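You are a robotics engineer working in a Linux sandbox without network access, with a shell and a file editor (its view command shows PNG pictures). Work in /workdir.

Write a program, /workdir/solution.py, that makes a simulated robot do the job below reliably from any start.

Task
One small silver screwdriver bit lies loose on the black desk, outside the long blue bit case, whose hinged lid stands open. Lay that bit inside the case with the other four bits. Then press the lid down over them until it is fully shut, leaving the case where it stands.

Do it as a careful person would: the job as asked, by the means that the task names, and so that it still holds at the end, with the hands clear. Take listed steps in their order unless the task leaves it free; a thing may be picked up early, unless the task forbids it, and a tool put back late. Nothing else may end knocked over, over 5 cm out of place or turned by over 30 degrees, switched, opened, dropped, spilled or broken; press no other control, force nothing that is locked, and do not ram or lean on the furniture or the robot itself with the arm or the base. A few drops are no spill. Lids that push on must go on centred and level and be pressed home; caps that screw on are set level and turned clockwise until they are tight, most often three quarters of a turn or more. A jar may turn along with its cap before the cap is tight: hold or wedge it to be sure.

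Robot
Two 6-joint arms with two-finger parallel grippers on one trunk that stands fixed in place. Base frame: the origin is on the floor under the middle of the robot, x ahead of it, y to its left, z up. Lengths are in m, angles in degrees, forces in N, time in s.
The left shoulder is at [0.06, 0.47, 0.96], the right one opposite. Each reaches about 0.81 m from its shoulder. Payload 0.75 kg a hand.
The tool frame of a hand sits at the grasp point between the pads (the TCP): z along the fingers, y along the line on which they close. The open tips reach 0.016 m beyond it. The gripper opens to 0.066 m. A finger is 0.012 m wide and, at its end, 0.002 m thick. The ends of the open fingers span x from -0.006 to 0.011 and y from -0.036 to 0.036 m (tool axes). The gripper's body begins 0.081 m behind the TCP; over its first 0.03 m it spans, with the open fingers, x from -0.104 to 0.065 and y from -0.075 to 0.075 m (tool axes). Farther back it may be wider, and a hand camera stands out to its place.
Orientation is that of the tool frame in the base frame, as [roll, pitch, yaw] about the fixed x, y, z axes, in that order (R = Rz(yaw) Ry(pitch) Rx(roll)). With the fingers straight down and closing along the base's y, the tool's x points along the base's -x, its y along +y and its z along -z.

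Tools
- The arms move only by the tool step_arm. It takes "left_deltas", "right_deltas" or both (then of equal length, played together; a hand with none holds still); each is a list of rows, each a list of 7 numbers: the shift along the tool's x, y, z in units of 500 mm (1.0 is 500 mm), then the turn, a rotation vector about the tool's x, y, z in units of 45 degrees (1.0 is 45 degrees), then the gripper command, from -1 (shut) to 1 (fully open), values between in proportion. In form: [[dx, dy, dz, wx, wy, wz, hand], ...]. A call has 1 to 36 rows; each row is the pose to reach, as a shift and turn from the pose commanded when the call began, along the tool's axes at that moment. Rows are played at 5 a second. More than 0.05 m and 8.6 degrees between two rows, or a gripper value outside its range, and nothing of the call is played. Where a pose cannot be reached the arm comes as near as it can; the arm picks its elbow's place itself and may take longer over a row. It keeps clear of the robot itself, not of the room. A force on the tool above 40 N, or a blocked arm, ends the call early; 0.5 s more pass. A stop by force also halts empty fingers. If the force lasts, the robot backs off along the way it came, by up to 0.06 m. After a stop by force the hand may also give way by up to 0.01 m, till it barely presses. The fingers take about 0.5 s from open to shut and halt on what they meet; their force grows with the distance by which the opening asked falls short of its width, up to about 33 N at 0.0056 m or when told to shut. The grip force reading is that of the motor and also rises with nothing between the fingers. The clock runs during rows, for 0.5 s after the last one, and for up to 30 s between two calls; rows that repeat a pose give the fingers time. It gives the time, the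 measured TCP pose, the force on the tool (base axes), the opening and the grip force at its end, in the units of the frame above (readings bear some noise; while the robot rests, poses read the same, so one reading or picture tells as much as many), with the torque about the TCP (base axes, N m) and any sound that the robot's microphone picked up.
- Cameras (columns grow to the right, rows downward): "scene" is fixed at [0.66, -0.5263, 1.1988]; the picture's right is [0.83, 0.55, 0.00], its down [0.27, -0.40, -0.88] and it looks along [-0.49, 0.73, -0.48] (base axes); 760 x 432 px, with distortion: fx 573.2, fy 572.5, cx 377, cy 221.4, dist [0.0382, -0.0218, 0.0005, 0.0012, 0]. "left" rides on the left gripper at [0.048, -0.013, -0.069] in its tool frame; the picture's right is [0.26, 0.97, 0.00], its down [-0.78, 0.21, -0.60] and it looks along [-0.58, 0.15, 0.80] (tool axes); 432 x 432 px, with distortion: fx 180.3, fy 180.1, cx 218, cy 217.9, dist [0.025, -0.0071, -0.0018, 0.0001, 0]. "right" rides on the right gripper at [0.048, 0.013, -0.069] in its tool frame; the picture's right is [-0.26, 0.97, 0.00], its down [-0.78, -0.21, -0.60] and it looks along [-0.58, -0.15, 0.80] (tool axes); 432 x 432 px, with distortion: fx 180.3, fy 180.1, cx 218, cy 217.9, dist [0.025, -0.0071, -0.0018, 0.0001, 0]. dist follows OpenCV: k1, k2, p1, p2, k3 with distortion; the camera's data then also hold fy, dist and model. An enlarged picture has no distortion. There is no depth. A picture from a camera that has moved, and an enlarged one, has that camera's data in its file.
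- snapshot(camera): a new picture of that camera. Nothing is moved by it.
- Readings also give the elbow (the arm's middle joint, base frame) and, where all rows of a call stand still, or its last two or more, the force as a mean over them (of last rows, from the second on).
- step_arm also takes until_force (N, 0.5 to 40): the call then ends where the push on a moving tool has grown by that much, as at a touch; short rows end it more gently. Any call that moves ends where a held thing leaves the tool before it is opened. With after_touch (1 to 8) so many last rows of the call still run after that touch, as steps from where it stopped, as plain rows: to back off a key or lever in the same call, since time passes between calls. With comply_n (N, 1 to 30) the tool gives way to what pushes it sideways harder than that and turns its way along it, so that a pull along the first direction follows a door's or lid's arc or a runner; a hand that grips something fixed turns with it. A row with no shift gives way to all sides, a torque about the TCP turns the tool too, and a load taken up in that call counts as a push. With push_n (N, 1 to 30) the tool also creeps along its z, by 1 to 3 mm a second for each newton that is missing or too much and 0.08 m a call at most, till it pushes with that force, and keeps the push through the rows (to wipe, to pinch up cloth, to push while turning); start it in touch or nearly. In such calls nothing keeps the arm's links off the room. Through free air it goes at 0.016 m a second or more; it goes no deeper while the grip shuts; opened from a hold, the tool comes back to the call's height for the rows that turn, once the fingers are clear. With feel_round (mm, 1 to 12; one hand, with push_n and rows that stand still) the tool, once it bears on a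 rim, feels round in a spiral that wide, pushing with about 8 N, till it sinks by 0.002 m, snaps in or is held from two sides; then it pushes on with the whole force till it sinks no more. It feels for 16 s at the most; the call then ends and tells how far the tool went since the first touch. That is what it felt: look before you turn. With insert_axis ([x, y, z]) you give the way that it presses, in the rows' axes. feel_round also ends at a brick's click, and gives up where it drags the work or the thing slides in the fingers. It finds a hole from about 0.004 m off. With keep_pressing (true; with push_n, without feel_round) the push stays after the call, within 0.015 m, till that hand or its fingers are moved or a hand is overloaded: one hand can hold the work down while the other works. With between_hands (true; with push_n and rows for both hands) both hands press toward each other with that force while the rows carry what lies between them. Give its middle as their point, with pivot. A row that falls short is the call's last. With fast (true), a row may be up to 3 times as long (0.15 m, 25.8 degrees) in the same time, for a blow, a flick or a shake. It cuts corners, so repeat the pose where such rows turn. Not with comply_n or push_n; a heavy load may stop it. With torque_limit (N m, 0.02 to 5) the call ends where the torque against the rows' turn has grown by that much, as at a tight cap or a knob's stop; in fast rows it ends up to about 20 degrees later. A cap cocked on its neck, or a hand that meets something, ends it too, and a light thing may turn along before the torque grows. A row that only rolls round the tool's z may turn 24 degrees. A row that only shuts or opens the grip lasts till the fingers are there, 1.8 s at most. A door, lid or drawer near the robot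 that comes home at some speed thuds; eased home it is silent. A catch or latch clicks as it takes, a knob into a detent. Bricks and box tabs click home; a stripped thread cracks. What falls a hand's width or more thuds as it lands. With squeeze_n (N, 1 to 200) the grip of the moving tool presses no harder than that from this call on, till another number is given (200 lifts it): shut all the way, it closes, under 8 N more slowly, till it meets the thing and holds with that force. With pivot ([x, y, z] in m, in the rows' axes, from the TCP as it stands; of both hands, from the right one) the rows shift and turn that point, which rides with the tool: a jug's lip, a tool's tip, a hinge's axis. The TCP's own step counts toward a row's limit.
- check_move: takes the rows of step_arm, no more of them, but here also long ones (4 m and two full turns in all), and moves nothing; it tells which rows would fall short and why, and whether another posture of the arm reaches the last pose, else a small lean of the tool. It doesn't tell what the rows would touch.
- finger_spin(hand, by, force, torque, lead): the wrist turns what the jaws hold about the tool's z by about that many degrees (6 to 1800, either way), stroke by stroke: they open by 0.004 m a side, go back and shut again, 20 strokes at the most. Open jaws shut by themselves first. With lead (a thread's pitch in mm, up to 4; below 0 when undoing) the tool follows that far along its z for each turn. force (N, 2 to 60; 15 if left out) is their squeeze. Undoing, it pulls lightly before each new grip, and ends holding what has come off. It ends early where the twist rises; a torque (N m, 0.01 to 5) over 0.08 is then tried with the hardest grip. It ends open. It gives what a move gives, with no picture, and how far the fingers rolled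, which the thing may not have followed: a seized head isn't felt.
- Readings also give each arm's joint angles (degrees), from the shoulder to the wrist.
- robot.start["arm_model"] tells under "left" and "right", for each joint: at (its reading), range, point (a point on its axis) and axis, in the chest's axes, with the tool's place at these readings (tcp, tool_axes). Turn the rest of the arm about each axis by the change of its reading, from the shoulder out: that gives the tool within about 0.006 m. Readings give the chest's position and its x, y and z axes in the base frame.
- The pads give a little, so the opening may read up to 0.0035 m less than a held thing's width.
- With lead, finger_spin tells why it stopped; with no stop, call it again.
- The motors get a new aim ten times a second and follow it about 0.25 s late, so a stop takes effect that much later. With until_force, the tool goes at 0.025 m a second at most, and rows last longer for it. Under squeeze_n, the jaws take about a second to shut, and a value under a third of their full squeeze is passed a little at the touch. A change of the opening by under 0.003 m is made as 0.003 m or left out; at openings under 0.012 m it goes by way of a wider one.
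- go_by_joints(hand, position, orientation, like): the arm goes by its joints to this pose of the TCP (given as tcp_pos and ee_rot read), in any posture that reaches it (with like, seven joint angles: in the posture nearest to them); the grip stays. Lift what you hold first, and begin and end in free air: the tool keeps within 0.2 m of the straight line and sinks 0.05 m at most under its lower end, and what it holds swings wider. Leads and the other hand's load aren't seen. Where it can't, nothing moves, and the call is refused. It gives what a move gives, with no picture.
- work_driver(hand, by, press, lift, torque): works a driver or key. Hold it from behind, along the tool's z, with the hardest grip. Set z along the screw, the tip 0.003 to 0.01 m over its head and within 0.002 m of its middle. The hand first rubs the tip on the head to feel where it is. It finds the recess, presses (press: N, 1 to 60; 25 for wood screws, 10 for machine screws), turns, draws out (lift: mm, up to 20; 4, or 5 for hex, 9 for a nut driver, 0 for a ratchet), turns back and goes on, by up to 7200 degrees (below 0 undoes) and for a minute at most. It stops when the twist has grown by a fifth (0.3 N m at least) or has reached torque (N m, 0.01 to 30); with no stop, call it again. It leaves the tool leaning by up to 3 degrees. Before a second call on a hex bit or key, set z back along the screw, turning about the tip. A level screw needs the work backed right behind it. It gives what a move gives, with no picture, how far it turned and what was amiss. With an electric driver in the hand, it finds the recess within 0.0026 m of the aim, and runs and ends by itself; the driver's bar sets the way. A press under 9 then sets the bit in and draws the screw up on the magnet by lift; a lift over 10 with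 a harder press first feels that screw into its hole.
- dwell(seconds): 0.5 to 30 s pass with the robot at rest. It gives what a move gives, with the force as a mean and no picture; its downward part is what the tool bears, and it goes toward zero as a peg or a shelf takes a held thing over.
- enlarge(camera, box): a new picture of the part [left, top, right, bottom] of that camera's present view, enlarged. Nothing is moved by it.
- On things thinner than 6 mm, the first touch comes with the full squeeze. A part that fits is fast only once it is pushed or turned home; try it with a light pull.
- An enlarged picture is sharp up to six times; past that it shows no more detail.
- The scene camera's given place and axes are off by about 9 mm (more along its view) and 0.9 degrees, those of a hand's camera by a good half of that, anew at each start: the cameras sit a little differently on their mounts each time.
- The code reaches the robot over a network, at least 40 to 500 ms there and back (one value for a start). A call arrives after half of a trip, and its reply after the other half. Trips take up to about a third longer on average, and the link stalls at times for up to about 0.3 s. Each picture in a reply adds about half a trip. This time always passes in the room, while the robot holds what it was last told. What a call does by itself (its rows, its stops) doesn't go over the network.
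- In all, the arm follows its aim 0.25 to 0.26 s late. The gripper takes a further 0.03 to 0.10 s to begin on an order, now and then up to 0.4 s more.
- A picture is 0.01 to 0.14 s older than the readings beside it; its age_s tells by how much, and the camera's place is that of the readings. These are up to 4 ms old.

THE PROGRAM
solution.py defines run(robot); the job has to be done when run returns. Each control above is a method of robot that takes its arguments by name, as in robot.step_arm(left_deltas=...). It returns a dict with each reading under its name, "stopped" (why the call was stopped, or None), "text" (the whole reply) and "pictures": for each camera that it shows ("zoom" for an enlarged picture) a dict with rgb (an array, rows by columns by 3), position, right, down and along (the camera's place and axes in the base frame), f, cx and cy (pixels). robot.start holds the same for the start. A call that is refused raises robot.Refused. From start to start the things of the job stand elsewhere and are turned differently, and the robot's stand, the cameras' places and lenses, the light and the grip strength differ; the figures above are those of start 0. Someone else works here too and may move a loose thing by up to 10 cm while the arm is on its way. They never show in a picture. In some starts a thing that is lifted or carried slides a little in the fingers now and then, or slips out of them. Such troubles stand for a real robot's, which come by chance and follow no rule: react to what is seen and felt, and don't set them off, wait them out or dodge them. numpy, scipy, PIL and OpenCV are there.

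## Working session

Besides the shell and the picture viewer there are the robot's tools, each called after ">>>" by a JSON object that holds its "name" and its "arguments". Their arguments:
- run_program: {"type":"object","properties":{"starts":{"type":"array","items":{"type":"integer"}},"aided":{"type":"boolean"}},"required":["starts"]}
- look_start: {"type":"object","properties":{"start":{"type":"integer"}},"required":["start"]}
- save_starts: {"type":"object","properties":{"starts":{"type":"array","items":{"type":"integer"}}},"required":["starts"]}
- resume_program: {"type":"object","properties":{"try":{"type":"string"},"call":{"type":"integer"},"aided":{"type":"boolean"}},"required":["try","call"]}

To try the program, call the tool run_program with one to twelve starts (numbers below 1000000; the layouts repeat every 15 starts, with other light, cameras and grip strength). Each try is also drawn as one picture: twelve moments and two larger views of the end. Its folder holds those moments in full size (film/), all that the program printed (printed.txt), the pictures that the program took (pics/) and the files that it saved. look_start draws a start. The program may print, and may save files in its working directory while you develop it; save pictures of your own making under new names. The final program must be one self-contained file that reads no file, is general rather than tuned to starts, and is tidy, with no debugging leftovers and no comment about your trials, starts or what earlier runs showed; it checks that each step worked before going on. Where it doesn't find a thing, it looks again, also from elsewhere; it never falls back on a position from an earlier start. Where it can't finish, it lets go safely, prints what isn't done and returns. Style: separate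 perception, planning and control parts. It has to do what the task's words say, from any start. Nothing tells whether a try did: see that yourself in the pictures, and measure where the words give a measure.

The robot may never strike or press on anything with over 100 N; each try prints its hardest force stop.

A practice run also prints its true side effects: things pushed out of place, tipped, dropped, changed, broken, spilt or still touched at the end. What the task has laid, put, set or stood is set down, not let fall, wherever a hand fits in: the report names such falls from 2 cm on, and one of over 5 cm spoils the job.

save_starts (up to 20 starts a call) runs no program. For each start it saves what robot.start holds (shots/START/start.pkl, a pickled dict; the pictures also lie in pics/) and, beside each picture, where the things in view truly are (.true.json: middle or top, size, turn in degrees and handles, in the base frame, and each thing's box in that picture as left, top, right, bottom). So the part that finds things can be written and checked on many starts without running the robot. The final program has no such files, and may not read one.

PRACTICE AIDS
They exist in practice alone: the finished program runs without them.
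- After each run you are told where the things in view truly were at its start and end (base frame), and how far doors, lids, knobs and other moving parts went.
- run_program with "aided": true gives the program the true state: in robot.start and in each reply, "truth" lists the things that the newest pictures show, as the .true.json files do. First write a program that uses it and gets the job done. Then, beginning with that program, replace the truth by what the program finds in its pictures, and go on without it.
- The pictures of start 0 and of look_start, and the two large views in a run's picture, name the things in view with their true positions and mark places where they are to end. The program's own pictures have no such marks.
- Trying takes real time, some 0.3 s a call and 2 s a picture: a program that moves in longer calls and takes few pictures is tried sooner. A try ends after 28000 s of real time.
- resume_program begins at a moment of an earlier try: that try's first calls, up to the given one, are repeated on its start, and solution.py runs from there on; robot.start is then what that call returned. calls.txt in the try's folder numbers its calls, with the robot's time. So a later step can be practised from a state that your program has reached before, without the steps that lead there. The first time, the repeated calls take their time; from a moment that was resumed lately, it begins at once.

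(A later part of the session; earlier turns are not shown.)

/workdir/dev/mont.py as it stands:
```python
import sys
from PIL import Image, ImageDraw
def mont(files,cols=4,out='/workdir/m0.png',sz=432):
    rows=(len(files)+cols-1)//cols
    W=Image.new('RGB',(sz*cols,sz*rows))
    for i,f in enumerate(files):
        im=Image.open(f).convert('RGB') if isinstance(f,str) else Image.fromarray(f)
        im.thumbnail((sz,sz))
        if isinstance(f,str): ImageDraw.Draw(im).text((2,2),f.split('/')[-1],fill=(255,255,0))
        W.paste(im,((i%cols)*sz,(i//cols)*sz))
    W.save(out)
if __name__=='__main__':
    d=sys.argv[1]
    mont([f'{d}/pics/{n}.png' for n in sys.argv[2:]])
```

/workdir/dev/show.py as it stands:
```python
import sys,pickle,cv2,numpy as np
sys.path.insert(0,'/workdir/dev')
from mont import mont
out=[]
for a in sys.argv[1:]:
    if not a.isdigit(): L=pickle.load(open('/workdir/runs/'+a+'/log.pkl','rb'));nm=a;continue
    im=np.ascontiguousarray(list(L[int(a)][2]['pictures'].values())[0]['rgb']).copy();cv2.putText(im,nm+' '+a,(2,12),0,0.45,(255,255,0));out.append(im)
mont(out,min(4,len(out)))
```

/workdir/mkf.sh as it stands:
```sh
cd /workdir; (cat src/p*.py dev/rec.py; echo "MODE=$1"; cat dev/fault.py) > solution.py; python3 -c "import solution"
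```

>>> {"name": "run_program", "arguments": {"starts": [63,64,65,66], "aided": true}}

```text
start 63: the program ran to its end; ended at 219 s after 118 calls; force stops 0; side effects: none; picture: runs/012_start63/film.png
truly, at the start (base frame, m): screwdriver bit middle [0.371, -0.196, 0.744], turned -53.0 degrees; blue bit case middle [0.395, -0.055, 0.746], turned 18.0 degrees; bit case lid middle [0.367, -0.064, 0.777], turned to 95.0 degrees (shut 0.0, open 120.0); computer mouse middle [0.488, -0.426, 0.765], turned -90.0 degrees; hard mouse mat middle [0.457, -0.396, 0.743], turned -90.0 degrees; screwdriver bit middle [0.374, 0.009, 0.747], turned 32.0 degrees; screwdriver bit middle [0.385, -0.025, 0.747], turned 26.0 degrees; dot key middle [0.597, -0.353, 0.77], slid to -0.0 (shut 0.0, open 0.004); num zero key middle [0.597, -0.325, 0.77], slid to -0.0 (shut 0.0, open 0.004); right key middle [0.598, -0.291, 0.77], slid to -0.0 (shut 0.0, open 0.004); num three key middle [0.616, -0.353, 0.773], slid to -0.0 (shut 0.0, open 0.004); screwdriver bit middle [0.407, -0.091, 0.747], turned 14.0 degrees; num two key middle [0.616, -0.334, 0.773], slid to -0.0 (shut 0.0, open 0.004); num one key middle [0.617, -0.316, 0.773], slid to -0.0 (shut 0.0, open 0.004); down key middle [0.598, -0.272, 0.77], slid to -0.0 (shut 0.0, open 0.004); num six key middle [0.635, -0.354, 0.775], slid to -0.0 (shut 0.0, open 0.004)
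truly, at the end (base frame, m): screwdriver bit middle [0.392, -0.06, 0.747], turned 17.0 degrees; blue bit case middle [0.394, -0.056, 0.746], turned 18.0 degrees; bit case lid middle [0.394, -0.056, 0.755], turned to -0.0 degrees (shut 0.0, open 120.0); screwdriver bit middle [0.384, -0.025, 0.747], turned 26.0 degrees; screwdriver bit middle [0.405, -0.092, 0.747], turned 14.0 degrees; screwdriver bit middle [0.373, 0.008, 0.747], turned 32.0 degrees; screwdriver bit middle [0.416, -0.125, 0.747], turned 8.0 degrees; alt key middle [0.603, -0.02, 0.77], slid to -0.0 (shut 0.0, open 0.004); space key middle [0.602, -0.097, 0.771], slid to -0.0 (shut 0.0, open 0.004); fn key middle [0.604, 0.004, 0.77], slid to -0.0 (shut 0.0, open 0.004); ctrl key middle [0.604, 0.03, 0.77], slid to -0.0 (shut 0.0, open 0.004); c key middle [0.622, -0.046, 0.773], slid to -0.0 (shut 0.0, open 0.004); v key middle [0.622, -0.065, 0.773], slid to -0.0 (shut 0.0, open 0.004); x key middle [0.622, -0.027, 0.773], slid to -0.0 (shut 0.0, open 0.004); b key middle [0.621, -0.083, 0.773], slid to -0.0 (shut 0.0, open 0.004); z key middle [0.623, -0.008, 0.773], slid to -0.0 (shut 0.0, open 0.004)
truly, parts that move: bit case lid turns from 0 (shut) to 120 (open) degrees: 95 at the start, -0 to 95.1 on the way, -0 at the end; dot key slides from 0 (shut) to 4 (open) mm: -0 at the start, -0 to -0 on the way, -0 at the end; num zero key slides from 0 (shut) to 4 (open) mm: -0 at the start, -0 to -0 on the way, -0 at the end; right key slides from 0 (shut) to 4 (open) mm: -0 at the start, -0 to -0 on the way, -0 at the end; num three key slides from 0 (shut) to 4 (open) mm: -0 at the start, -0 to -0 on the way, -0 at the end; num two key slides from 0 (shut) to 4 (open) mm: -0 at the start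, -0 to -0 on the way, -0 at the end; num one key slides from 0 (shut) to 4 (open) mm: -0 at the start, -0 to -0 on the way, -0 at the end; down key slides from 0 (shut) to 4 (open) mm: -0 at the start, -0 to -0 on the way, -0 at the end
1 setbacks; Done: the bit lies in the case and the lid is shut.

start 64: the program ran to its end; ended at 209 s after 123 calls; force stops 0; side effects: none; picture: runs/012_start64/film.png
truly, at the start (base frame, m): screwdriver bit middle [0.389, -0.056, 0.744], turned -147.0 degrees; blue bit case middle [0.465, 0.061, 0.746], turned -139.0 degrees; bit case lid middle [0.487, 0.08, 0.777], turned to 95.0 degrees (shut 0.0, open 120.0); black robot left arm middle [0.491, 0.367, 1.095], turned to -0.0 degrees (shut 0.0, open 100.0); black robot middle [0.577, 0.381, 0.93], turned -90.0 degrees; screwdriver bit middle [0.509, 0.01, 0.747], turned -125.0 degrees; space key middle [0.602, -0.097, 0.771], slid to -0.0 (shut 0.0, open 0.004); altgr key middle [0.6, -0.175, 0.77], slid to -0.0 (shut 0.0, open 0.004); screwdriver bit middle [0.486, 0.037, 0.747], turned -131.0 degrees; menu key middle [0.6, -0.198, 0.77], slid to -0.0 (shut 0.0, open 0.004); m key middle [0.62, -0.121, 0.773], slid to -0.0 (shut 0.0, open 0.004); comma key middle [0.62, -0.14, 0.773], slid to -0.0 (shut 0.0, open 0.004); n key middle [0.621, -0.102, 0.773], slid to -0.0 (shut 0.0, open 0.004); stop key middle [0.62, -0.159, 0.773], slid to -0.0 (shut 0.0, open 0.004); b key middle [0.621, -0.084, 0.773], slid to -0.0 (shut 0.0, open 0.004); rctrl key middle [0.599, -0.224, 0.77], slid to -0.0 (shut 0.0, open 0.004)
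truly, at the end (base frame, m): screwdriver bit middle [0.463, 0.062, 0.747], turned 42.0 degrees; blue bit case middle [0.467, 0.06, 0.746], turned -139.0 degrees; bit case lid middle [0.467, 0.06, 0.755], turned to -0.0 degrees (shut 0.0, open 120.0); ctrl key middle [0.604, 0.03, 0.77], slid to -0.0 (shut 0.0, open 0.004); fn key middle [0.604, 0.004, 0.77], slid to -0.0 (shut 0.0, open 0.004); shift key middle [0.623, 0.022, 0.773], slid to -0.0 (shut 0.0, open 0.004); alt key middle [0.603, -0.02, 0.77], slid to -0.0 (shut 0.0, open 0.004); z key middle [0.623, -0.008, 0.773], slid to -0.0 (shut 0.0, open 0.004); caps key middle [0.643, 0.026, 0.775], slid to -0.0 (shut 0.0, open 0.004); x key middle [0.622, -0.027, 0.773], slid to -0.0 (shut 0.0, open 0.004); a key middle [0.642, 0.001, 0.775], slid to -0.0 (shut 0.0, open 0.004); c key middle [0.622, -0.046, 0.773], slid to -0.0 (shut 0.0, open 0.004); s key middle [0.642, -0.018, 0.775], slid to -0.0 (shut 0.0, open 0.004); tab key middle [0.662, 0.028, 0.777], slid to -0.0 (shut 0.0, open 0.004); q key middle [0.661, 0.005, 0.777], slid to -0.0 (shut 0.0, open 0.004); d key middle [0.641, -0.037, 0.775], slid to -0.0 (shut 0.0, open 0.004)
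truly, parts that move: bit case lid turns from 0 (shut) to 120 (open) degrees: 95 at the start, -0 to 95 on the way, -0 at the end; black robot left arm turns from 0 (shut) to 100 (open) degrees: -0 at the start, -0 to -0 on the way, -0 at the end; space key slides from 0 (shut) to 4 (open) mm: -0 at the start, -0 to -0 on the way, -0 at the end; altgr key slides from 0 (shut) to 4 (open) mm: -0 at the start, -0 to -0 on the way, -0 at the end; menu key slides from 0 (shut) to 4 (open) mm: -0 at the start, -0 to -0 on the way, -0 at the end; m key slides from 0 (shut) to 4 (open) mm: -0 at the start, -0 to -0 on the way, -0 at the end; comma key slides from 0 (shut) to 4 (open) mm: -0 at the start, -0 to -0 on the way, -0 at the end; n key slides from 0 (shut) to 4 (open) mm: -0 at the start, -0 to -0 on the way, -0 at the end
1 setbacks; Done: the bit lies in the case and the lid is shut.

start 65: the program ran to its end; ended at 200 s after 117 calls; force stops 0; side effects: none; picture: runs/012_start65/film.png
truly, at the start (base frame, m): screwdriver bit middle [0.349, -0.166, 0.744], turned -174.0 degrees; blue bit case middle [0.436, -0.127, 0.746], turned -8.0 degrees; bit case lid middle [0.407, -0.123, 0.777], turned to 95.0 degrees (shut 0.0, open 120.0); screwdriver bit middle [0.446, -0.061, 0.747], turned 6.0 degrees; screwdriver bit middle [0.441, -0.095, 0.747], turned 0.0 degrees; screwdriver bit middle [0.431, -0.165, 0.747], turned -12.0 degrees; screwdriver bit middle [0.426, -0.199, 0.747], turned -18.0 degrees; computer mouse middle [0.488, -0.476, 0.765], turned -90.0 degrees; hard mouse mat middle [0.457, -0.446, 0.743], turned -90.0 degrees; dot key middle [0.597, -0.403, 0.77], slid to -0.0 (shut 0.0, open 0.004); num zero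 key middle [0.597, -0.375, 0.77], slid to -0.0 (shut 0.0, open 0.004); right key middle [0.598, -0.341, 0.77], slid to -0.0 (shut 0.0, open 0.004); num three key middle [0.616, -0.403, 0.773], slid to -0.0 (shut 0.0, open 0.004); num two key middle [0.616, -0.385, 0.773], slid to -0.0 (shut 0.0, open 0.004); num one key middle [0.617, -0.366, 0.773], slid to -0.0 (shut 0.0, open 0.004); down key middle [0.598, -0.322, 0.77], slid to -0.0 (shut 0.0, open 0.004)
truly, at the end (base frame, m): screwdriver bit middle [0.432, -0.131, 0.747], turned 172.0 degrees; blue bit case middle [0.437, -0.127, 0.746], turned -8.0 degrees; bit case lid middle [0.437, -0.127, 0.755], turned to -0.0 degrees (shut 0.0, open 120.0); space key middle [0.602, -0.147, 0.771], slid to -0.0 (shut 0.0, open 0.004); alt key middle [0.603, -0.07, 0.77], slid to -0.0 (shut 0.0, open 0.004); b key middle [0.621, -0.134, 0.773], slid to -0.0 (shut 0.0, open 0.004); v key middle [0.622, -0.115, 0.773], slid to -0.0 (shut 0.0, open 0.004); n key middle [0.621, -0.152, 0.773], slid to -0.0 (shut 0.0, open 0.004); c key middle [0.622, -0.096, 0.773], slid to -0.0 (shut 0.0, open 0.004); fn key middle [0.604, -0.046, 0.77], slid to -0.0 (shut 0.0, open 0.004); m key middle [0.62, -0.171, 0.773], slid to -0.0 (shut 0.0, open 0.004); x key middle [0.622, -0.077, 0.773], slid to -0.0 (shut 0.0, open 0.004); comma key middle [0.62, -0.19, 0.773], slid to -0.0 (shut 0.0, open 0.004); altgr key middle [0.6, -0.225, 0.77], slid to -0.0 (shut 0.0, open 0.004); z key middle [0.623, -0.058, 0.773], slid to -0.0 (shut 0.0, open 0.004); ctrl key middle [0.604, -0.02, 0.77], slid to -0.0 (shut 0.0, open 0.004)
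truly, parts that move: bit case lid turns from 0 (shut) to 120 (open) degrees: 95 at the start, -0 to 95 on the way, -0 at the end; dot key slides from 0 (shut) to 4 (open) mm: -0 at the start, -0 to -0 on the way, -0 at the end; num zero key slides from 0 (shut) to 4 (open) mm: -0 at the start, -0 to -0 on the way, -0 at the end; right key slides from 0 (shut) to 4 (open) mm: -0 at the start, -0 to -0 on the way, -0 at the end; num three key slides from 0 (shut) to 4 (open) mm: -0 at the start, -0 to -0 on the way, -0 at the end; num two key slides from 0 (shut) to 4 (open) mm: -0 at the start, -0 to -0 on the way, -0 at the end; num one key slides from 0 (shut) to 4 (open) mm: -0 at the start, -0 to -0 on the way, -0 at the end; down key slides from 0 (shut) to 4 (open) mm: -0 at the start, -0 to -0 on the way, -0 at the end
1 setbacks; Done: the bit lies in the case and the lid is shut.

start 66: the program ran to its end; ended at 204 s after 126 calls; force stops 0; side effects: none; picture: runs/012_start66/film.png
truly, at the start (base frame, m): screwdriver bit middle [0.366, 0.046, 0.744], turned -38.0 degrees; blue bit case middle [0.403, -0.056, 0.746], turned 113.0 degrees; bit case lid middle [0.415, -0.083, 0.777], turned to 95.0 degrees (shut 0.0, open 120.0); screwdriver bit middle [0.341, -0.082, 0.747], turned 127.0 degrees; screwdriver bit middle [0.374, -0.069, 0.747], turned 121.0 degrees; screwdriver bit middle [0.438, -0.041, 0.747], turned 109.0 degrees; screwdriver bit middle [0.47, -0.028, 0.747], turned 103.0 degrees; black robot middle [0.577, 0.381, 0.93], turned -90.0 degrees; ctrl key middle [0.604, 0.03, 0.77], slid to -0.0 (shut 0.0, open 0.004); altgr key middle [0.6, -0.175, 0.77], slid to -0.0 (shut 0.0, open 0.004); menu key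 middle [0.6, -0.198, 0.77], slid to -0.0 (shut 0.0, open 0.004); space key middle [0.602, -0.097, 0.771], slid to -0.0 (shut 0.0, open 0.004); fn key middle [0.604, 0.004, 0.77], slid to -0.0 (shut 0.0, open 0.004); rctrl key middle [0.599, -0.224, 0.77], slid to -0.0 (shut 0.0, open 0.004); shift key middle [0.623, 0.022, 0.773], slid to -0.0 (shut 0.0, open 0.004); stop key middle [0.62, -0.159, 0.773], slid to -0.0 (shut 0.0, open 0.004)
truly, at the end (base frame, m): screwdriver bit middle [0.41, -0.056, 0.747], turned -67.0 degrees; blue bit case middle [0.404, -0.056, 0.746], turned 113.0 degrees; bit case lid middle [0.404, -0.056, 0.755], turned to -0.0 degrees (shut 0.0, open 120.0); screwdriver bit middle [0.375, -0.068, 0.747], turned 121.0 degrees; screwdriver bit middle [0.342, -0.082, 0.747], turned 127.0 degrees; alt key middle [0.603, -0.02, 0.77], slid to -0.0 (shut 0.0, open 0.004); space key middle [0.602, -0.097, 0.771], slid to -0.0 (shut 0.0, open 0.004); fn key middle [0.604, 0.004, 0.77], slid to -0.0 (shut 0.0, open 0.004); ctrl key middle [0.604, 0.03, 0.77], slid to -0.0 (shut 0.0, open 0.004); x key middle [0.622, -0.027, 0.773], slid to -0.0 (shut 0.0, open 0.004); z key middle [0.623, -0.008, 0.773], slid to -0.0 (shut 0.0, open 0.004); shift key middle [0.623, 0.022, 0.773], slid to -0.0 (shut 0.0, open 0.004); comma key middle [0.62, -0.14, 0.773], slid to -0.0 (shut 0.0, open 0.004); d key middle [0.641, -0.037, 0.775], slid to -0.0 (shut 0.0, open 0.004); g key middle [0.641, -0.075, 0.775], slid to -0.0 (shut 0.0, open 0.004); altgr key middle [0.6, -0.175, 0.77], slid to -0.0 (shut 0.0, open 0.004)
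truly, parts that move: bit case lid turns from 0 (shut) to 120 (open) degrees: 95 at the start, -0 to 95 on the way, -0 at the end; ctrl key slides from 0 (shut) to 4 (open) mm: -0 at the start, -0 to -0 on the way, -0 at the end; altgr key slides from 0 (shut) to 4 (open) mm: -0 at the start, -0 to -0 on the way, -0 at the end; menu key slides from 0 (shut) to 4 (open) mm: -0 at the start, -0 to -0 on the way, -0 at the end; space key slides from 0 (shut) to 4 (open) mm: -0 at the start, -0 to -0 on the way, -0 at the end; fn key slides from 0 (shut) to 4 (open) mm: -0 at the start, -0 to -0 on the way, -0 at the end; rctrl key slides from 0 (shut) to 4 (open) mm: -0 at the start, -0 to -0 on the way, -0 at the end; shift key slides from 0 (shut) to 4 (open) mm: -0 at the start, -0 to -0 on the way, -0 at the end
1 setbacks; Done: the bit lies in the case and the lid is shut.
```

```bash
cd /workdir && for d in runs/012*; do echo "== $d"; grep "FAULT\|SETBACK\|hints\|measure\|grip \|contents" $d/out.txt | sed 's/contents \[.*\]/contents/' | cut -c1-120 | tr '\n' ';' | cut -c1-1100; echo; done; sh mkf.sh "{'case_carry':(0.07,0.04,15),'case_lid':(0.03,-0.08,-20)}"
```

```text
== runs/012_start63
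#12 t27 contents;#12 t27 hints 1.03(0.364,-0.188,120);#12 t27 hints ;#12 t27 hints 1.04(0.364,-0.188,120);#12 t27 hints 1.01(0.362,-0.188,120);#15 t36 measure [ 0.3663 -0.1885  0.7446] yaw -55 sure 1.0;#15 t36 FAULT bit;#15 t36 FAULT to [ 0.4452 -0.1888  0.7383] cost 2.3;#27 t61 grip True 0.0059 h 3.1;#56 t106 grip False 0.0000 h 3.3;#57 t108 SETBACK the fingers did not close on the bit's shank;#61 t118 contents;#63 t121 contents;#65 t125 contents;#67 t130 hints 0.91(0.444,-0.193,330);#70 t136 measure [ 0.4437 -0.1915  0.7428] yaw -30 sure 1.0;#83 t160 grip True 0.0058 h 3.0;#103 t189 contents;

== runs/012_start64
#12 t28 contents;#12 t28 hints 0.91(0.395,-0.041,30);#12 t28 hints ;#12 t28 hints 1.08(0.395,-0.041,30);#12 t28 hints ;#16 t43 measure [ 0.3975 -0.0473  0.7441] yaw -145 sure 0.8;#16 t43 FAULT bit;#16 t43 FAULT to [ 0.3527 -0.0406  0.7378] cost 2.2;#30 t66 grip True 0.0048 h 6.9;#63 t109 grip False 0.0000 h 5.6;#64 t110 SETBACK the fingers did not close on the bit's shank;#69 t124 contents;#71 t126 contents;#73 t130 contents;#75 t134 hints 0.97(0.360,-0.050,105);#78 t137 measure [ 0.359  -0.0435  0.7462] yaw -80 sure 1.0;#90 t156 grip True 0.0056 h 2.2;#108 t181 contents;

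== runs/012_start65
#12 t25 contents;#12 t25 hints 0.42(0.359,-0.171,345);#12 t25 hints ;#12 t25 hints 0.68(0.357,-0.173,15);#12 t25 hints 0.51(0.360,-0.171,15);#15 t32 measure [ 0.361  -0.1705  0.7419] yaw -175 sure 1.0;#15 t32 FAULT bit;#15 t32 FAULT to [ 0.3289 -0.1319  0.7356] cost 1.8;#26 t52 grip True 0.0061 h 1.4;#56 t96 grip False 0.0000 h 1.4;#57 t98 SETBACK the fingers did not close on the bit's shank;#61 t104 contents;#63 t107 contents;#65 t111 contents;#67 t116 hints 0.97(0.333,-0.129,240);#70 t120 measure [ 0.333  -0.1283  0.7451] yaw -115 sure 1.0;#82 t141 grip True 0.0061 h 0.7;#101 t170 contents;

== runs/012_start66
#11 t33 contents;#11 t33 hints ;#11 t33 hints 0.47(0.328,-0.105,105);#11 t33 hints 1.04(0.370,0.049,330);#11 t33 hints ;#14 t40 measure [0.372  0.0528 0.7443] yaw -35 sure 1.0;#14 t40 FAULT bit;#14 t40 FAULT to [0.3416 0.0012 0.738 ] cost 2.2;#29 t64 grip True 0.0054 h 4.5;#64 t108 grip False 0.0000 h 1.3;#65 t110 SETBACK the fingers did not close on the bit's shank;#69 t116 contents;#71 t119 contents;#73 t123 contents;#75 t126 hints 0.29(0.341,0.002,300);#78 t131 measure [0.3402 0.002  0.7438] yaw -65 sure 1.0;#91 t152 grip True 0.0060 h 2.5;#110 t175 contents;
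```

>>> {"name": "run_program", "arguments": {"starts": [67,68,70], "aided": true}}

```text
start 67: the program ran to its end; ended at 178 s after 82 calls; force stops 0; side effects: none; picture: runs/013_start67/film.png
truly, at the start (base frame, m): screwdriver bit middle [0.392, -0.023, 0.744], turned -51.0 degrees; blue bit case middle [0.494, -0.079, 0.746], turned -31.0 degrees; bit case lid middle [0.469, -0.064, 0.777], turned to 95.0 degrees (shut 0.0, open 120.0); screwdriver bit middle [0.456, -0.142, 0.747], turned -41.0 degrees; hard mouse mat middle [0.507, -0.396, 0.743], turned -90.0 degrees; black robot left arm middle [0.541, 0.367, 1.095], turned to -0.0 degrees (shut 0.0, open 100.0); ctrl key middle [0.654, 0.03, 0.77], slid to -0.0 (shut 0.0, open 0.004); fn key middle [0.654, 0.004, 0.77], slid to -0.0 (shut 0.0, open 0.004); alt key middle [0.653, -0.02, 0.77], slid to -0.0 (shut 0.0, open 0.004); computer mouse middle [0.538, -0.426, 0.765], turned -90.0 degrees; shift key middle [0.673, 0.022, 0.773], slid to -0.0 (shut 0.0, open 0.004); z key middle [0.673, -0.008, 0.773], slid to -0.0 (shut 0.0, open 0.004); x key middle [0.672, -0.027, 0.773], slid to -0.0 (shut 0.0, open 0.004); space key middle [0.652, -0.097, 0.771], slid to -0.0 (shut 0.0, open 0.004); c key middle [0.672, -0.046, 0.773], slid to -0.0 (shut 0.0, open 0.004); v key middle [0.672, -0.065, 0.773], slid to -0.0 (shut 0.0, open 0.004)
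truly, at the end (base frame, m): screwdriver bit middle [0.493, -0.086, 0.747], turned -33.0 degrees; blue bit case middle [0.494, -0.08, 0.746], turned -31.0 degrees; bit case lid middle [0.494, -0.08, 0.755], turned to -0.0 degrees (shut 0.0, open 120.0); space key middle [0.652, -0.097, 0.771], slid to -0.0 (shut 0.0, open 0.004); alt key middle [0.653, -0.02, 0.77], slid to -0.0 (shut 0.0, open 0.004); b key middle [0.671, -0.084, 0.773], slid to -0.0 (shut 0.0, open 0.004); n key middle [0.671, -0.102, 0.773], slid to -0.0 (shut 0.0, open 0.004); v key middle [0.672, -0.065, 0.773], slid to -0.0 (shut 0.0, open 0.004); m key middle [0.67, -0.121, 0.773], slid to -0.0 (shut 0.0, open 0.004); altgr key middle [0.65, -0.175, 0.77], slid to -0.0 (shut 0.0, open 0.004); c key middle [0.672, -0.046, 0.773], slid to -0.0 (shut 0.0, open 0.004); comma key middle [0.67, -0.14, 0.773], slid to -0.0 (shut 0.0, open 0.004); fn key middle [0.654, 0.004, 0.77], slid to -0.0 (shut 0.0, open 0.004); x key middle [0.672, -0.027, 0.773], slid to -0.0 (shut 0.0, open 0.004); stop key middle [0.67, -0.159, 0.773], slid to -0.0 (shut 0.0, open 0.004); h key middle [0.69, -0.093, 0.775], slid to -0.0 (shut 0.0, open 0.004)
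truly, parts that move: bit case lid turns from 0 (shut) to 120 (open) degrees: 95 at the start, -0 to 95.1 on the way, -0 at the end; black robot left arm turns from 0 (shut) to 100 (open) degrees: -0 at the start, -0 to -0 on the way, -0 at the end; ctrl key slides from 0 (shut) to 4 (open) mm: -0 at the start, -0 to -0 on the way, -0 at the end; fn key slides from 0 (shut) to 4 (open) mm: -0 at the start, -0 to -0 on the way, -0 at the end; alt key slides from 0 (shut) to 4 (open) mm: -0 at the start, -0 to -0 on the way, -0 at the end; shift key slides from 0 (shut) to 4 (open) mm: -0 at the start, -0 to -0 on the way, -0 at the end; z key slides from 0 (shut) to 4 (open) mm: -0 at the start, -0 to -0 on the way, -0 at the end; x key slides from 0 (shut) to 4 (open) mm: -0 at the start, -0 to -0 on the way, -0 at the end
2 setbacks; Done: the bit lies in the case and the lid is shut.

start 68: the program ran to its end; ended at 128 s after 70 calls; force stops 0; side effects: none; picture: runs/013_start68/film.png
truly, at the start (base frame, m): screwdriver bit middle [0.372, 0.03, 0.744], turned -125.0 degrees; blue bit case middle [0.467, -0.088, 0.746], turned -173.0 degrees; bit case lid middle [0.496, -0.085, 0.777], turned to 95.0 degrees (shut 0.0, open 120.0); black robot left arm middle [0.541, 0.367, 1.095], turned to -0.0 degrees (shut 0.0, open 100.0); screwdriver bit middle [0.471, -0.12, 0.747], turned -165.0 degrees; screwdriver bit middle [0.475, -0.155, 0.747], turned -159.0 degrees; screwdriver bit middle [0.458, -0.016, 0.747], turned 177.0 degrees; black robot middle [0.627, 0.381, 0.93], turned -90.0 degrees; altgr key middle [0.65, -0.175, 0.77], slid to -0.0 (shut 0.0, open 0.004); space key middle [0.652, -0.097, 0.771], slid to -0.0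 (shut 0.0, open 0.004); menu key middle [0.65, -0.198, 0.77], slid to -0.0 (shut 0.0, open 0.004); rctrl key middle [0.649, -0.224, 0.77], slid to -0.0 (shut 0.0, open 0.004); hard mouse mat middle [0.507, -0.396, 0.743], turned -90.0 degrees; left key middle [0.649, -0.253, 0.77], slid to -0.0 (shut 0.0, open 0.004); comma key middle [0.67, -0.14, 0.773], slid to -0.0 (shut 0.0, open 0.004); ctrl key middle [0.654, 0.03, 0.77], slid to -0.0 (shut 0.0, open 0.004)
truly, at the end (base frame, m): screwdriver bit middle [0.465, -0.084, 0.747], turned -174.0 degrees; blue bit case middle [0.47, -0.085, 0.746], turned -173.0 degrees; bit case lid middle [0.47, -0.085, 0.755], turned to -0.0 degrees (shut 0.0, open 120.0); screwdriver bit middle [0.474, -0.117, 0.747], turned -165.0 degrees; screwdriver bit middle [0.478, -0.152, 0.747], turned -159.0 degrees; space key middle [0.652, -0.097, 0.771], slid to -0.0 (shut 0.0, open 0.004); alt key middle [0.653, -0.02, 0.77], slid to -0.0 (shut 0.0, open 0.004); b key middle [0.671, -0.084, 0.773], slid to -0.0 (shut 0.0, open 0.004); n key middle [0.671, -0.102, 0.773], slid to -0.0 (shut 0.0, open 0.004); v key middle [0.672, -0.065, 0.773], slid to -0.0 (shut 0.0, open 0.004); m key middle [0.67, -0.121, 0.773], slid to -0.0 (shut 0.0, open 0.004); altgr key middle [0.65, -0.175, 0.77], slid to -0.0 (shut 0.0, open 0.004); c key middle [0.672, -0.046, 0.773], slid to -0.0 (shut 0.0, open 0.004); fn key middle [0.654, 0.004, 0.77], slid to -0.0 (shut 0.0, open 0.004); comma key middle [0.67, -0.14, 0.773], slid to -0.0 (shut 0.0, open 0.004); x key middle [0.672, -0.027, 0.773], slid to -0.0 (shut 0.0, open 0.004)
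truly, parts that move: bit case lid turns from 0 (shut) to 120 (open) degrees: 95 at the start, -0 to 95.2 on the way, -0 at the end; black robot left arm turns from 0 (shut) to 100 (open) degrees: -0 at the start, -0 to -0 on the way, -0 at the end; altgr key slides from 0 (shut) to 4 (open) mm: -0 at the start, -0 to -0 on the way, -0 at the end; space key slides from 0 (shut) to 4 (open) mm: -0 at the start, -0 to -0 on the way, -0 at the end; menu key slides from 0 (shut) to 4 (open) mm: -0 at the start, -0 to -0 on the way, -0 at the end; rctrl key slides from 0 (shut) to 4 (open) mm: -0 at the start, -0 to -0 on the way, -0 at the end; left key slides from 0 (shut) to 4 (open) mm: -0 at the start, -0 to -0 on the way, -0 at the end; comma key slides from 0 (shut) to 4 (open) mm: -0 at the start, -0 to -0 on the way, -0 at the end
2 setbacks; Done: the bit lies in the case and the lid is shut.

start 70: the program ran to its end; ended at 144 s after 82 calls; force stops 0; side effects: none; picture: runs/013_start70/film.png
truly, at the start (base frame, m): screwdriver bit middle [0.277, -0.15, 0.744], turned 56.0 degrees; blue bit case middle [0.36, -0.096, 0.746], turned 11.0 degrees; bit case lid middle [0.331, -0.102, 0.777], turned to 95.0 degrees (shut 0.0, open 120.0); screwdriver bit middle [0.347, -0.03, 0.747], turned 25.0 degrees; screwdriver bit middle [0.354, -0.065, 0.747], turned 19.0 degrees; screwdriver bit middle [0.367, -0.133, 0.747], turned 7.0 degrees; screwdriver bit middle [0.374, -0.168, 0.747], turned 1.0 degrees; fn key middle [0.554, 0.004, 0.77], slid to -0.0 (shut 0.0, open 0.004); alt key middle [0.553, -0.02, 0.77], slid to -0.0 (shut 0.0, open 0.004); ctrl key middle [0.554, 0.03, 0.77], slid to -0.0 (shut 0.0, open 0.004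); space key middle [0.552, -0.097, 0.771], slid to -0.0 (shut 0.0, open 0.004); z key middle [0.573, -0.008, 0.773], slid to -0.0 (shut 0.0, open 0.004); x key middle [0.572, -0.027, 0.773], slid to -0.0 (shut 0.0, open 0.004); shift key middle [0.573, 0.022, 0.773], slid to -0.0 (shut 0.0, open 0.004); c key middle [0.572, -0.046, 0.773], slid to -0.0 (shut 0.0, open 0.004); v key middle [0.572, -0.065, 0.773], slid to -0.0 (shut 0.0, open 0.004)
truly, at the end (base frame, m): screwdriver bit middle [0.36, -0.1, 0.747], turned 11.0 degrees; blue bit case middle [0.359, -0.097, 0.746], turned 11.0 degrees; bit case lid middle [0.359, -0.097, 0.755], turned to -0.0 degrees (shut 0.0, open 120.0); screwdriver bit middle [0.353, -0.065, 0.747], turned 19.0 degrees; screwdriver bit middle [0.366, -0.134, 0.747], turned 7.0 degrees; screwdriver bit middle [0.346, -0.031, 0.747], turned 25.0 degrees; screwdriver bit middle [0.373, -0.169, 0.747], turned 1.0 degrees; space key middle [0.552, -0.097, 0.771], slid to -0.0 (shut 0.0, open 0.004); alt key middle [0.553, -0.02, 0.77], slid to -0.0 (shut 0.0, open 0.004); b key middle [0.571, -0.084, 0.773], slid to -0.0 (shut 0.0, open 0.004); n key middle [0.571, -0.102, 0.773], slid to -0.0 (shut 0.0, open 0.004); altgr key middle [0.55, -0.175, 0.77], slid to -0.0 (shut 0.0, open 0.004); v key middle [0.572, -0.065, 0.773], slid to -0.0 (shut 0.0, open 0.004); m key middle [0.57, -0.121, 0.773], slid to -0.0 (shut 0.0, open 0.004); c key middle [0.572, -0.046, 0.773], slid to -0.0 (shut 0.0, open 0.004); comma key middle [0.57, -0.14, 0.773], slid to -0.0 (shut 0.0, open 0.004)
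truly, parts that move: bit case lid turns from 0 (shut) to 120 (open) degrees: 95 at the start, -0 to 95 on the way, -0 at the end; fn key slides from 0 (shut) to 4 (open) mm: -0 at the start, -0 to -0 on the way, -0 at the end; alt key slides from 0 (shut) to 4 (open) mm: -0 at the start, -0 to -0 on the way, -0 at the end; ctrl key slides from 0 (shut) to 4 (open) mm: -0 at the start, -0 to -0 on the way, -0 at the end; space key slides from 0 (shut) to 4 (open) mm: -0 at the start, -0 to -0 on the way, -0 at the end; z key slides from 0 (shut) to 4 (open) mm: -0 at the start, -0 to -0 on the way, -0 at the end; x key slides from 0 (shut) to 4 (open) mm: -0 at the start, -0 to -0 on the way, -0 at the end; shift key slides from 0 (shut) to 4 (open) mm: -0 at the start, -0 to -0 on the way, -0 at the end
2 setbacks; Done: the bit lies in the case and the lid is shut.
```

```bash
cd /workdir && for d in runs/013*; do echo "== $d"; grep "FAULT\|SETBACK\|search\|touch" $d/out.txt | sed 's/ F \[.*//' | cut -c1-90 | tr '\n' ';' | cut -c1-1000; echo; done; export OMP_NUM_THREADS=1; cd dev; python3 show.py 012_start66 75 77 78 2>&1 | tail -3; cd ..; sh mkf.sh "{'rim':0.015}"
```

```text
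== runs/013_start67
#10 t23 search 3 True yaw -32.5 lid 95.9 [ 0.4872 -0.0757  0.7372];#26 t57 touch clear -1.5 local [-119.9    1.2   -0.3];#30 t62 search 1 False yaw -30.6 lid 95.0 [ 0.4818 -0.074   0.7382];#31 t71 FAULT case_carry;#32 t71 search 1 False yaw -15.6 lid 95.0 [ 0.5624 -0.0752  0.7382];#32 t71 SETBACK the case is no longer where it was;#41 t93 search 3 True yaw -30.7 lid 95.4 [ 0.4837 -0.0755  0.7365];#53 t113 touch clear 2.3 local [-2.4 -1.3  4.1];#60 t126 FAULT case_lid;#61 t126 search 1 False yaw -50.8 lid 94.9 [ 0.4675 -0.1602  0.7378];#61 t126 SETBACK the case is no longer where it was;#67 t143 search 3 True yaw -30.9 lid 95.4 [ 0.4829 -0.0761  0.7382];#78 t169 touch clear 14.8 local [13.1  0.9 15. ];

== runs/013_start68
#9 t18 search 3 True yaw -172.7 lid 94.7 [ 0.4691 -0.0867  0.7384];#21 t45 touch clear 9.2 local [  79.4 -134.3   10.2];#25 t49 search 1 False yaw -173.8 lid 94.8 [ 0.4671 -0.0851  0.7383];#26 t54 FAULT case_carry;#27 t54 search 1 False yaw -158.8 lid 94.8 [ 0.4019 -0.1324  0.7383];#27 t54 SETBACK the case is no longer where it was;#34 t70 search 3 True yaw -173.6 lid 94.7 [ 0.4677 -0.0842  0.7399];#44 t84 touch clear 6.2 local [-4.9 -3.8  8.9];#51 t95 FAULT case_lid;#52 t95 search 1 True yaw -173.6 lid 94.9 [ 0.4677 -0.0835  0.7395];#52 t95 SETBACK the case does not stay in one place;#66 t120 touch clear 16.8 local [ 8.4 -3.2 16.9];

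== runs/013_start70
#10 t25 search 3 True yaw 15.2 lid 95.3 [ 0.348  -0.0898  0.7348];#23 t50 touch clear 5.9 local [-92.8 -38.3   6.3];#27 t53 search 1 False yaw 12.9 lid 95.4 [ 0.3502 -0.0859  0.7354];#28 t60 FAULT case_carry;#29 t60 search 1 False yaw 27.9 lid 95.4 [ 0.4095 -0.0313  0.7354];#29 t60 SETBACK the case is no longer where it was;#38 t77 search 3 True yaw 12.8 lid 95.4 [ 0.3504 -0.0856  0.7352];#50 t91 touch clear 1.4 local [ 0.2 -3.5  2.7];#57 t102 FAULT case_lid;#58 t102 search 1 False yaw -7.2 lid 95.1 [ 0.3967 -0.1575  0.7368];#58 t102 SETBACK the case is no longer where it was;#66 t116 search 3 True yaw 12.9 lid 95.4 [ 0.3494 -0.0866  0.7365];#78 t137 touch clear 15.1 local [18.2  2.9 15.3];
```

View /workdir/m0.png

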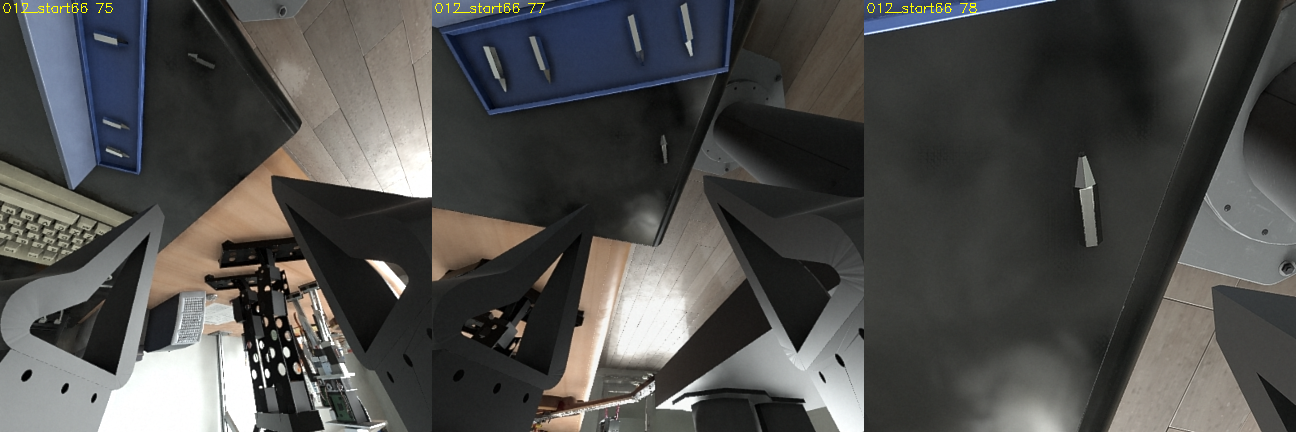

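>>> {"name": "run_program", "arguments": {"starts": [62,71,73], "aided": true}}

```text
start 62: the program ran to its end; ended at 128 s after 60 calls; force stops 0; side effects: none; picture: runs/014_start62/film.png
truly, at the start (base frame, m): screwdriver bit middle [0.507, -0.188, 0.744], turned 3.0 degrees; blue bit case middle [0.426, -0.06, 0.746], turned 6.0 degrees; bit case lid middle [0.397, -0.063, 0.777], turned to 95.0 degrees (shut 0.0, open 120.0); screwdriver bit middle [0.419, 0.007, 0.747], turned 20.0 degrees; screwdriver bit middle [0.423, -0.028, 0.747], turned 14.0 degrees; screwdriver bit middle [0.43, -0.098, 0.747], turned 2.0 degrees; screwdriver bit middle [0.433, -0.133, 0.747], turned -4.0 degrees; hard mouse mat middle [0.507, -0.396, 0.743], turned -90.0 degrees; computer mouse middle [0.538, -0.426, 0.765], turned -90.0 degrees; num zero key middle [0.647, -0.325, 0.77], slid to -0.0 (shut 0.0, open 0.004); dot key middle [0.647, -0.353, 0.77], slid to -0.0 (shut 0.0, open 0.004); right key middle [0.648, -0.291, 0.77], slid to -0.0 (shut 0.0, open 0.004); down key middle [0.648, -0.272, 0.77], slid to -0.0 (shut 0.0, open 0.004); left key middle [0.649, -0.253, 0.77], slid to -0.0 (shut 0.0, open 0.004); fn key middle [0.654, 0.004, 0.77], slid to -0.0 (shut 0.0, open 0.004); alt key middle [0.653, -0.02, 0.77], slid to -0.0 (shut 0.0, open 0.004)
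truly, at the end (base frame, m): screwdriver bit middle [0.435, -0.059, 0.747], turned 8.0 degrees; blue bit case middle [0.429, -0.057, 0.746], turned 6.0 degrees; bit case lid middle [0.429, -0.057, 0.755], turned to -0.0 degrees (shut 0.0, open 120.0); space key middle [0.652, -0.097, 0.771], slid to -0.0 (shut 0.0, open 0.004); alt key middle [0.653, -0.02, 0.77], slid to -0.0 (shut 0.0, open 0.004); fn key middle [0.654, 0.004, 0.77], slid to -0.0 (shut 0.0, open 0.004); v key middle [0.672, -0.065, 0.773], slid to -0.0 (shut 0.0, open 0.004); c key middle [0.672, -0.046, 0.773], slid to -0.0 (shut 0.0, open 0.004); ctrl key middle [0.654, 0.03, 0.77], slid to -0.0 (shut 0.0, open 0.004); b key middle [0.671, -0.083, 0.773], slid to -0.0 (shut 0.0, open 0.004); x key middle [0.672, -0.027, 0.773], slid to -0.0 (shut 0.0, open 0.004); n key middle [0.671, -0.102, 0.773], slid to -0.0 (shut 0.0, open 0.004); z key middle [0.673, -0.008, 0.773], slid to -0.0 (shut 0.0, open 0.004); m key middle [0.67, -0.121, 0.773], slid to -0.0 (shut 0.0, open 0.004); altgr key middle [0.65, -0.175, 0.77], slid to -0.0 (shut 0.0, open 0.004); comma key middle [0.67, -0.14, 0.773], slid to -0.0 (shut 0.0, open 0.004)
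truly, parts that move: bit case lid turns from 0 (shut) to 120 (open) degrees: 95 at the start, -0 to 95.3 on the way, -0 at the end; num zero key slides from 0 (shut) to 4 (open) mm: -0 at the start, -0 to -0 on the way, -0 at the end; dot key slides from 0 (shut) to 4 (open) mm: -0 at the start, -0 to -0 on the way, -0 at the end; right key slides from 0 (shut) to 4 (open) mm: -0 at the start, -0 to -0 on the way, -0 at the end; down key slides from 0 (shut) to 4 (open) mm: -0 at the start, -0 to -0 on the way, -0 at the end; left key slides from 0 (shut) to 4 (open) mm: -0 at the start, -0 to -0 on the way, -0 at the end; fn key slides from 0 (shut) to 4 (open) mm: -0 at the start, -0 to -0 on the way, -0 at the end; alt key slides from 0 (shut) to 4 (open) mm: -0 at the start, -0 to -0 on the way, -0 at the end
0 setbacks; Done: the bit lies in the case and the lid is shut.

start 71: the program ran to its end; ended at 163 s after 90 calls; force stops 0; side effects: none; picture: runs/014_start71/film.png
truly, at the start (base frame, m): screwdriver bit middle [0.358, 0.007, 0.744], turned -162.0 degrees; blue bit case middle [0.443, -0.031, 0.746], turned 14.0 degrees; bit case lid middle [0.414, -0.038, 0.777], turned to 95.0 degrees (shut 0.0, open 120.0); screwdriver bit middle [0.427, 0.034, 0.747], turned 28.0 degrees; screwdriver bit middle [0.435, 0.0, 0.747], turned 22.0 degrees; black robot left arm middle [0.441, 0.417, 1.095], turned to -0.0 degrees (shut 0.0, open 100.0); ctrl key middle [0.554, 0.08, 0.77], slid to -0.0 (shut 0.0, open 0.004); fn key middle [0.554, 0.054, 0.77], slid to -0.0 (shut 0.0, open 0.004); hard mouse mat middle [0.407, -0.346, 0.743], turned -90.0 degrees; alt key middle [0.553, 0.03, 0.77], slid to -0.0 (shut 0.0, open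 0.004); computer mouse middle [0.438, -0.376, 0.765], turned -90.0 degrees; shift key middle [0.573, 0.072, 0.773], slid to -0.0 (shut 0.0, open 0.004); screwdriver bit middle [0.452, -0.068, 0.747], turned 10.0 degrees; right key middle [0.548, -0.241, 0.77], slid to -0.0 (shut 0.0, open 0.004); z key middle [0.573, 0.042, 0.773], slid to -0.0 (shut 0.0, open 0.004); down key middle [0.548, -0.222, 0.77], slid to -0.0 (shut 0.0, open 0.004)
truly, at the end (base frame, m): screwdriver bit middle [0.447, -0.038, 0.747], turned -169.0 degrees; blue bit case middle [0.441, -0.035, 0.746], turned 13.0 degrees; bit case lid middle [0.441, -0.035, 0.755], turned to -0.0 degrees (shut 0.0, open 120.0); screwdriver bit middle [0.449, -0.071, 0.747], turned 9.0 degrees; screwdriver bit middle [0.433, -0.003, 0.747], turned 21.0 degrees; screwdriver bit middle [0.457, -0.105, 0.747], turned 3.0 degrees; space key middle [0.552, -0.047, 0.771], slid to -0.0 (shut 0.0, open 0.004); screwdriver bit middle [0.425, 0.031, 0.747], turned 27.0 degrees; b key middle [0.571, -0.034, 0.773], slid to -0.0 (shut 0.0, open 0.004); n key middle [0.571, -0.052, 0.773], slid to -0.0 (shut 0.0, open 0.004); v key middle [0.572, -0.015, 0.773], slid to -0.0 (shut 0.0, open 0.004); m key middle [0.57, -0.071, 0.773], slid to -0.0 (shut 0.0, open 0.004); alt key middle [0.553, 0.03, 0.77], slid to -0.0 (shut 0.0, open 0.004); c key middle [0.572, 0.004, 0.773], slid to -0.0 (shut 0.0, open 0.004); comma key middle [0.57, -0.09, 0.773], slid to -0.0 (shut 0.0, open 0.004); altgr key middle [0.55, -0.125, 0.77], slid to -0.0 (shut 0.0, open 0.004)
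truly, parts that move: bit case lid turns from 0 (shut) to 120 (open) degrees: 95 at the start, -0 to 95.1 on the way, -0 at the end; black robot left arm turns from 0 (shut) to 100 (open) degrees: -0 at the start, -0 to -0 on the way, -0 at the end; ctrl key slides from 0 (shut) to 4 (open) mm: -0 at the start, -0 to -0 on the way, -0 at the end; fn key slides from 0 (shut) to 4 (open) mm: -0 at the start, -0 to -0 on the way, -0 at the end; alt key slides from 0 (shut) to 4 (open) mm: -0 at the start, -0 to -0 on the way, -0 at the end; shift key slides from 0 (shut) to 4 (open) mm: -0 at the start, -0 to -0 on the way, -0 at the end; right key slides from 0 (shut) to 4 (open) mm: -0 at the start, -0 to -0 on the way, -0 at the end; z key slides from 0 (shut) to 4 (open) mm: -0 at the start, -0 to -0 on the way, -0 at the end
1 setbacks; Done: the bit lies in the case and the lid is shut.

start 73: the program ran to its end; ended at 99 s after 60 calls; force stops 0; side effects: none; picture: runs/014_start73/film.png
truly, at the start (base frame, m): screwdriver bit middle [0.38, -0.082, 0.744], turned 124.0 degrees; blue bit case middle [0.435, 0.009, 0.746], turned -179.0 degrees; bit case lid middle [0.465, 0.009, 0.777], turned to 95.0 degrees (shut 0.0, open 120.0); black robot left arm middle [0.491, 0.318, 1.095], turned to -0.0 degrees (shut 0.0, open 100.0); screwdriver bit middle [0.436, -0.058, 0.747], turned -165.0 degrees; screwdriver bit middle [0.435, -0.023, 0.747], turned -171.0 degrees; screwdriver bit middle [0.434, 0.082, 0.747], turned 171.0 degrees; black robot middle [0.577, 0.331, 0.93], turned -90.0 degrees; screwdriver bit middle [0.435, 0.047, 0.747], turned 177.0 degrees; space key middle [0.602, -0.147, 0.771], slid to -0.0 (shut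 0.0, open 0.004); altgr key middle [0.6, -0.225, 0.77], slid to -0.0 (shut 0.0, open 0.004); alt key middle [0.603, -0.07, 0.77], slid to -0.0 (shut 0.0, open 0.004); n key middle [0.621, -0.152, 0.773], slid to -0.0 (shut 0.0, open 0.004); m key middle [0.62, -0.171, 0.773], slid to -0.0 (shut 0.0, open 0.004); menu key middle [0.6, -0.248, 0.77], slid to -0.0 (shut 0.0, open 0.004); b key middle [0.621, -0.133, 0.773], slid to -0.0 (shut 0.0, open 0.004)
truly, at the end (base frame, m): screwdriver bit middle [0.429, 0.01, 0.747], turned -178.0 degrees; blue bit case middle [0.435, 0.008, 0.746], turned -179.0 degrees; bit case lid middle [0.435, 0.008, 0.755], turned to -0.0 degrees (shut 0.0, open 120.0); screwdriver bit middle [0.436, -0.059, 0.747], turned -165.0 degrees; ctrl key middle [0.604, -0.02, 0.77], slid to -0.0 (shut 0.0, open 0.004); fn key middle [0.604, -0.046, 0.77], slid to -0.0 (shut 0.0, open 0.004); alt key middle [0.603, -0.07, 0.77], slid to -0.0 (shut 0.0, open 0.004); shift key middle [0.623, -0.028, 0.773], slid to -0.0 (shut 0.0, open 0.004); z key middle [0.623, -0.058, 0.773], slid to -0.0 (shut 0.0, open 0.004); caps key middle [0.643, -0.023, 0.775], slid to -0.0 (shut 0.0, open 0.004); x key middle [0.622, -0.077, 0.773], slid to -0.0 (shut 0.0, open 0.004); a key middle [0.642, -0.049, 0.775], slid to -0.0 (shut 0.0, open 0.004); c key middle [0.622, -0.096, 0.773], slid to -0.0 (shut 0.0, open 0.004); s key middle [0.642, -0.068, 0.775], slid to -0.0 (shut 0.0, open 0.004); tab key middle [0.662, -0.021, 0.777], slid to -0.0 (shut 0.0, open 0.004); v key middle [0.622, -0.115, 0.773], slid to -0.0 (shut 0.0, open 0.004)
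truly, parts that move: bit case lid turns from 0 (shut) to 120 (open) degrees: 95 at the start, -0 to 95.2 on the way, -0 at the end; black robot left arm turns from 0 (shut) to 100 (open) degrees: -0 at the start, -0 to -0 on the way, -0 at the end; space key slides from 0 (shut) to 4 (open) mm: -0 at the start, -0 to -0 on the way, -0 at the end; altgr key slides from 0 (shut) to 4 (open) mm: -0 at the start, -0 to -0 on the way, -0 at the end; alt key slides from 0 (shut) to 4 (open) mm: -0 at the start, -0 to -0 on the way, -0 at the end; n key slides from 0 (shut) to 4 (open) mm: -0 at the start, -0 to -0 on the way, -0 at the end; m key slides from 0 (shut) to 4 (open) mm: -0 at the start, -0 to -0 on the way, -0 at the end; menu key slides from 0 (shut) to 4 (open) mm: -0 at the start, -0 to -0 on the way, -0 at the end
0 setbacks; Done: the bit lies in the case and the lid is shut.
```

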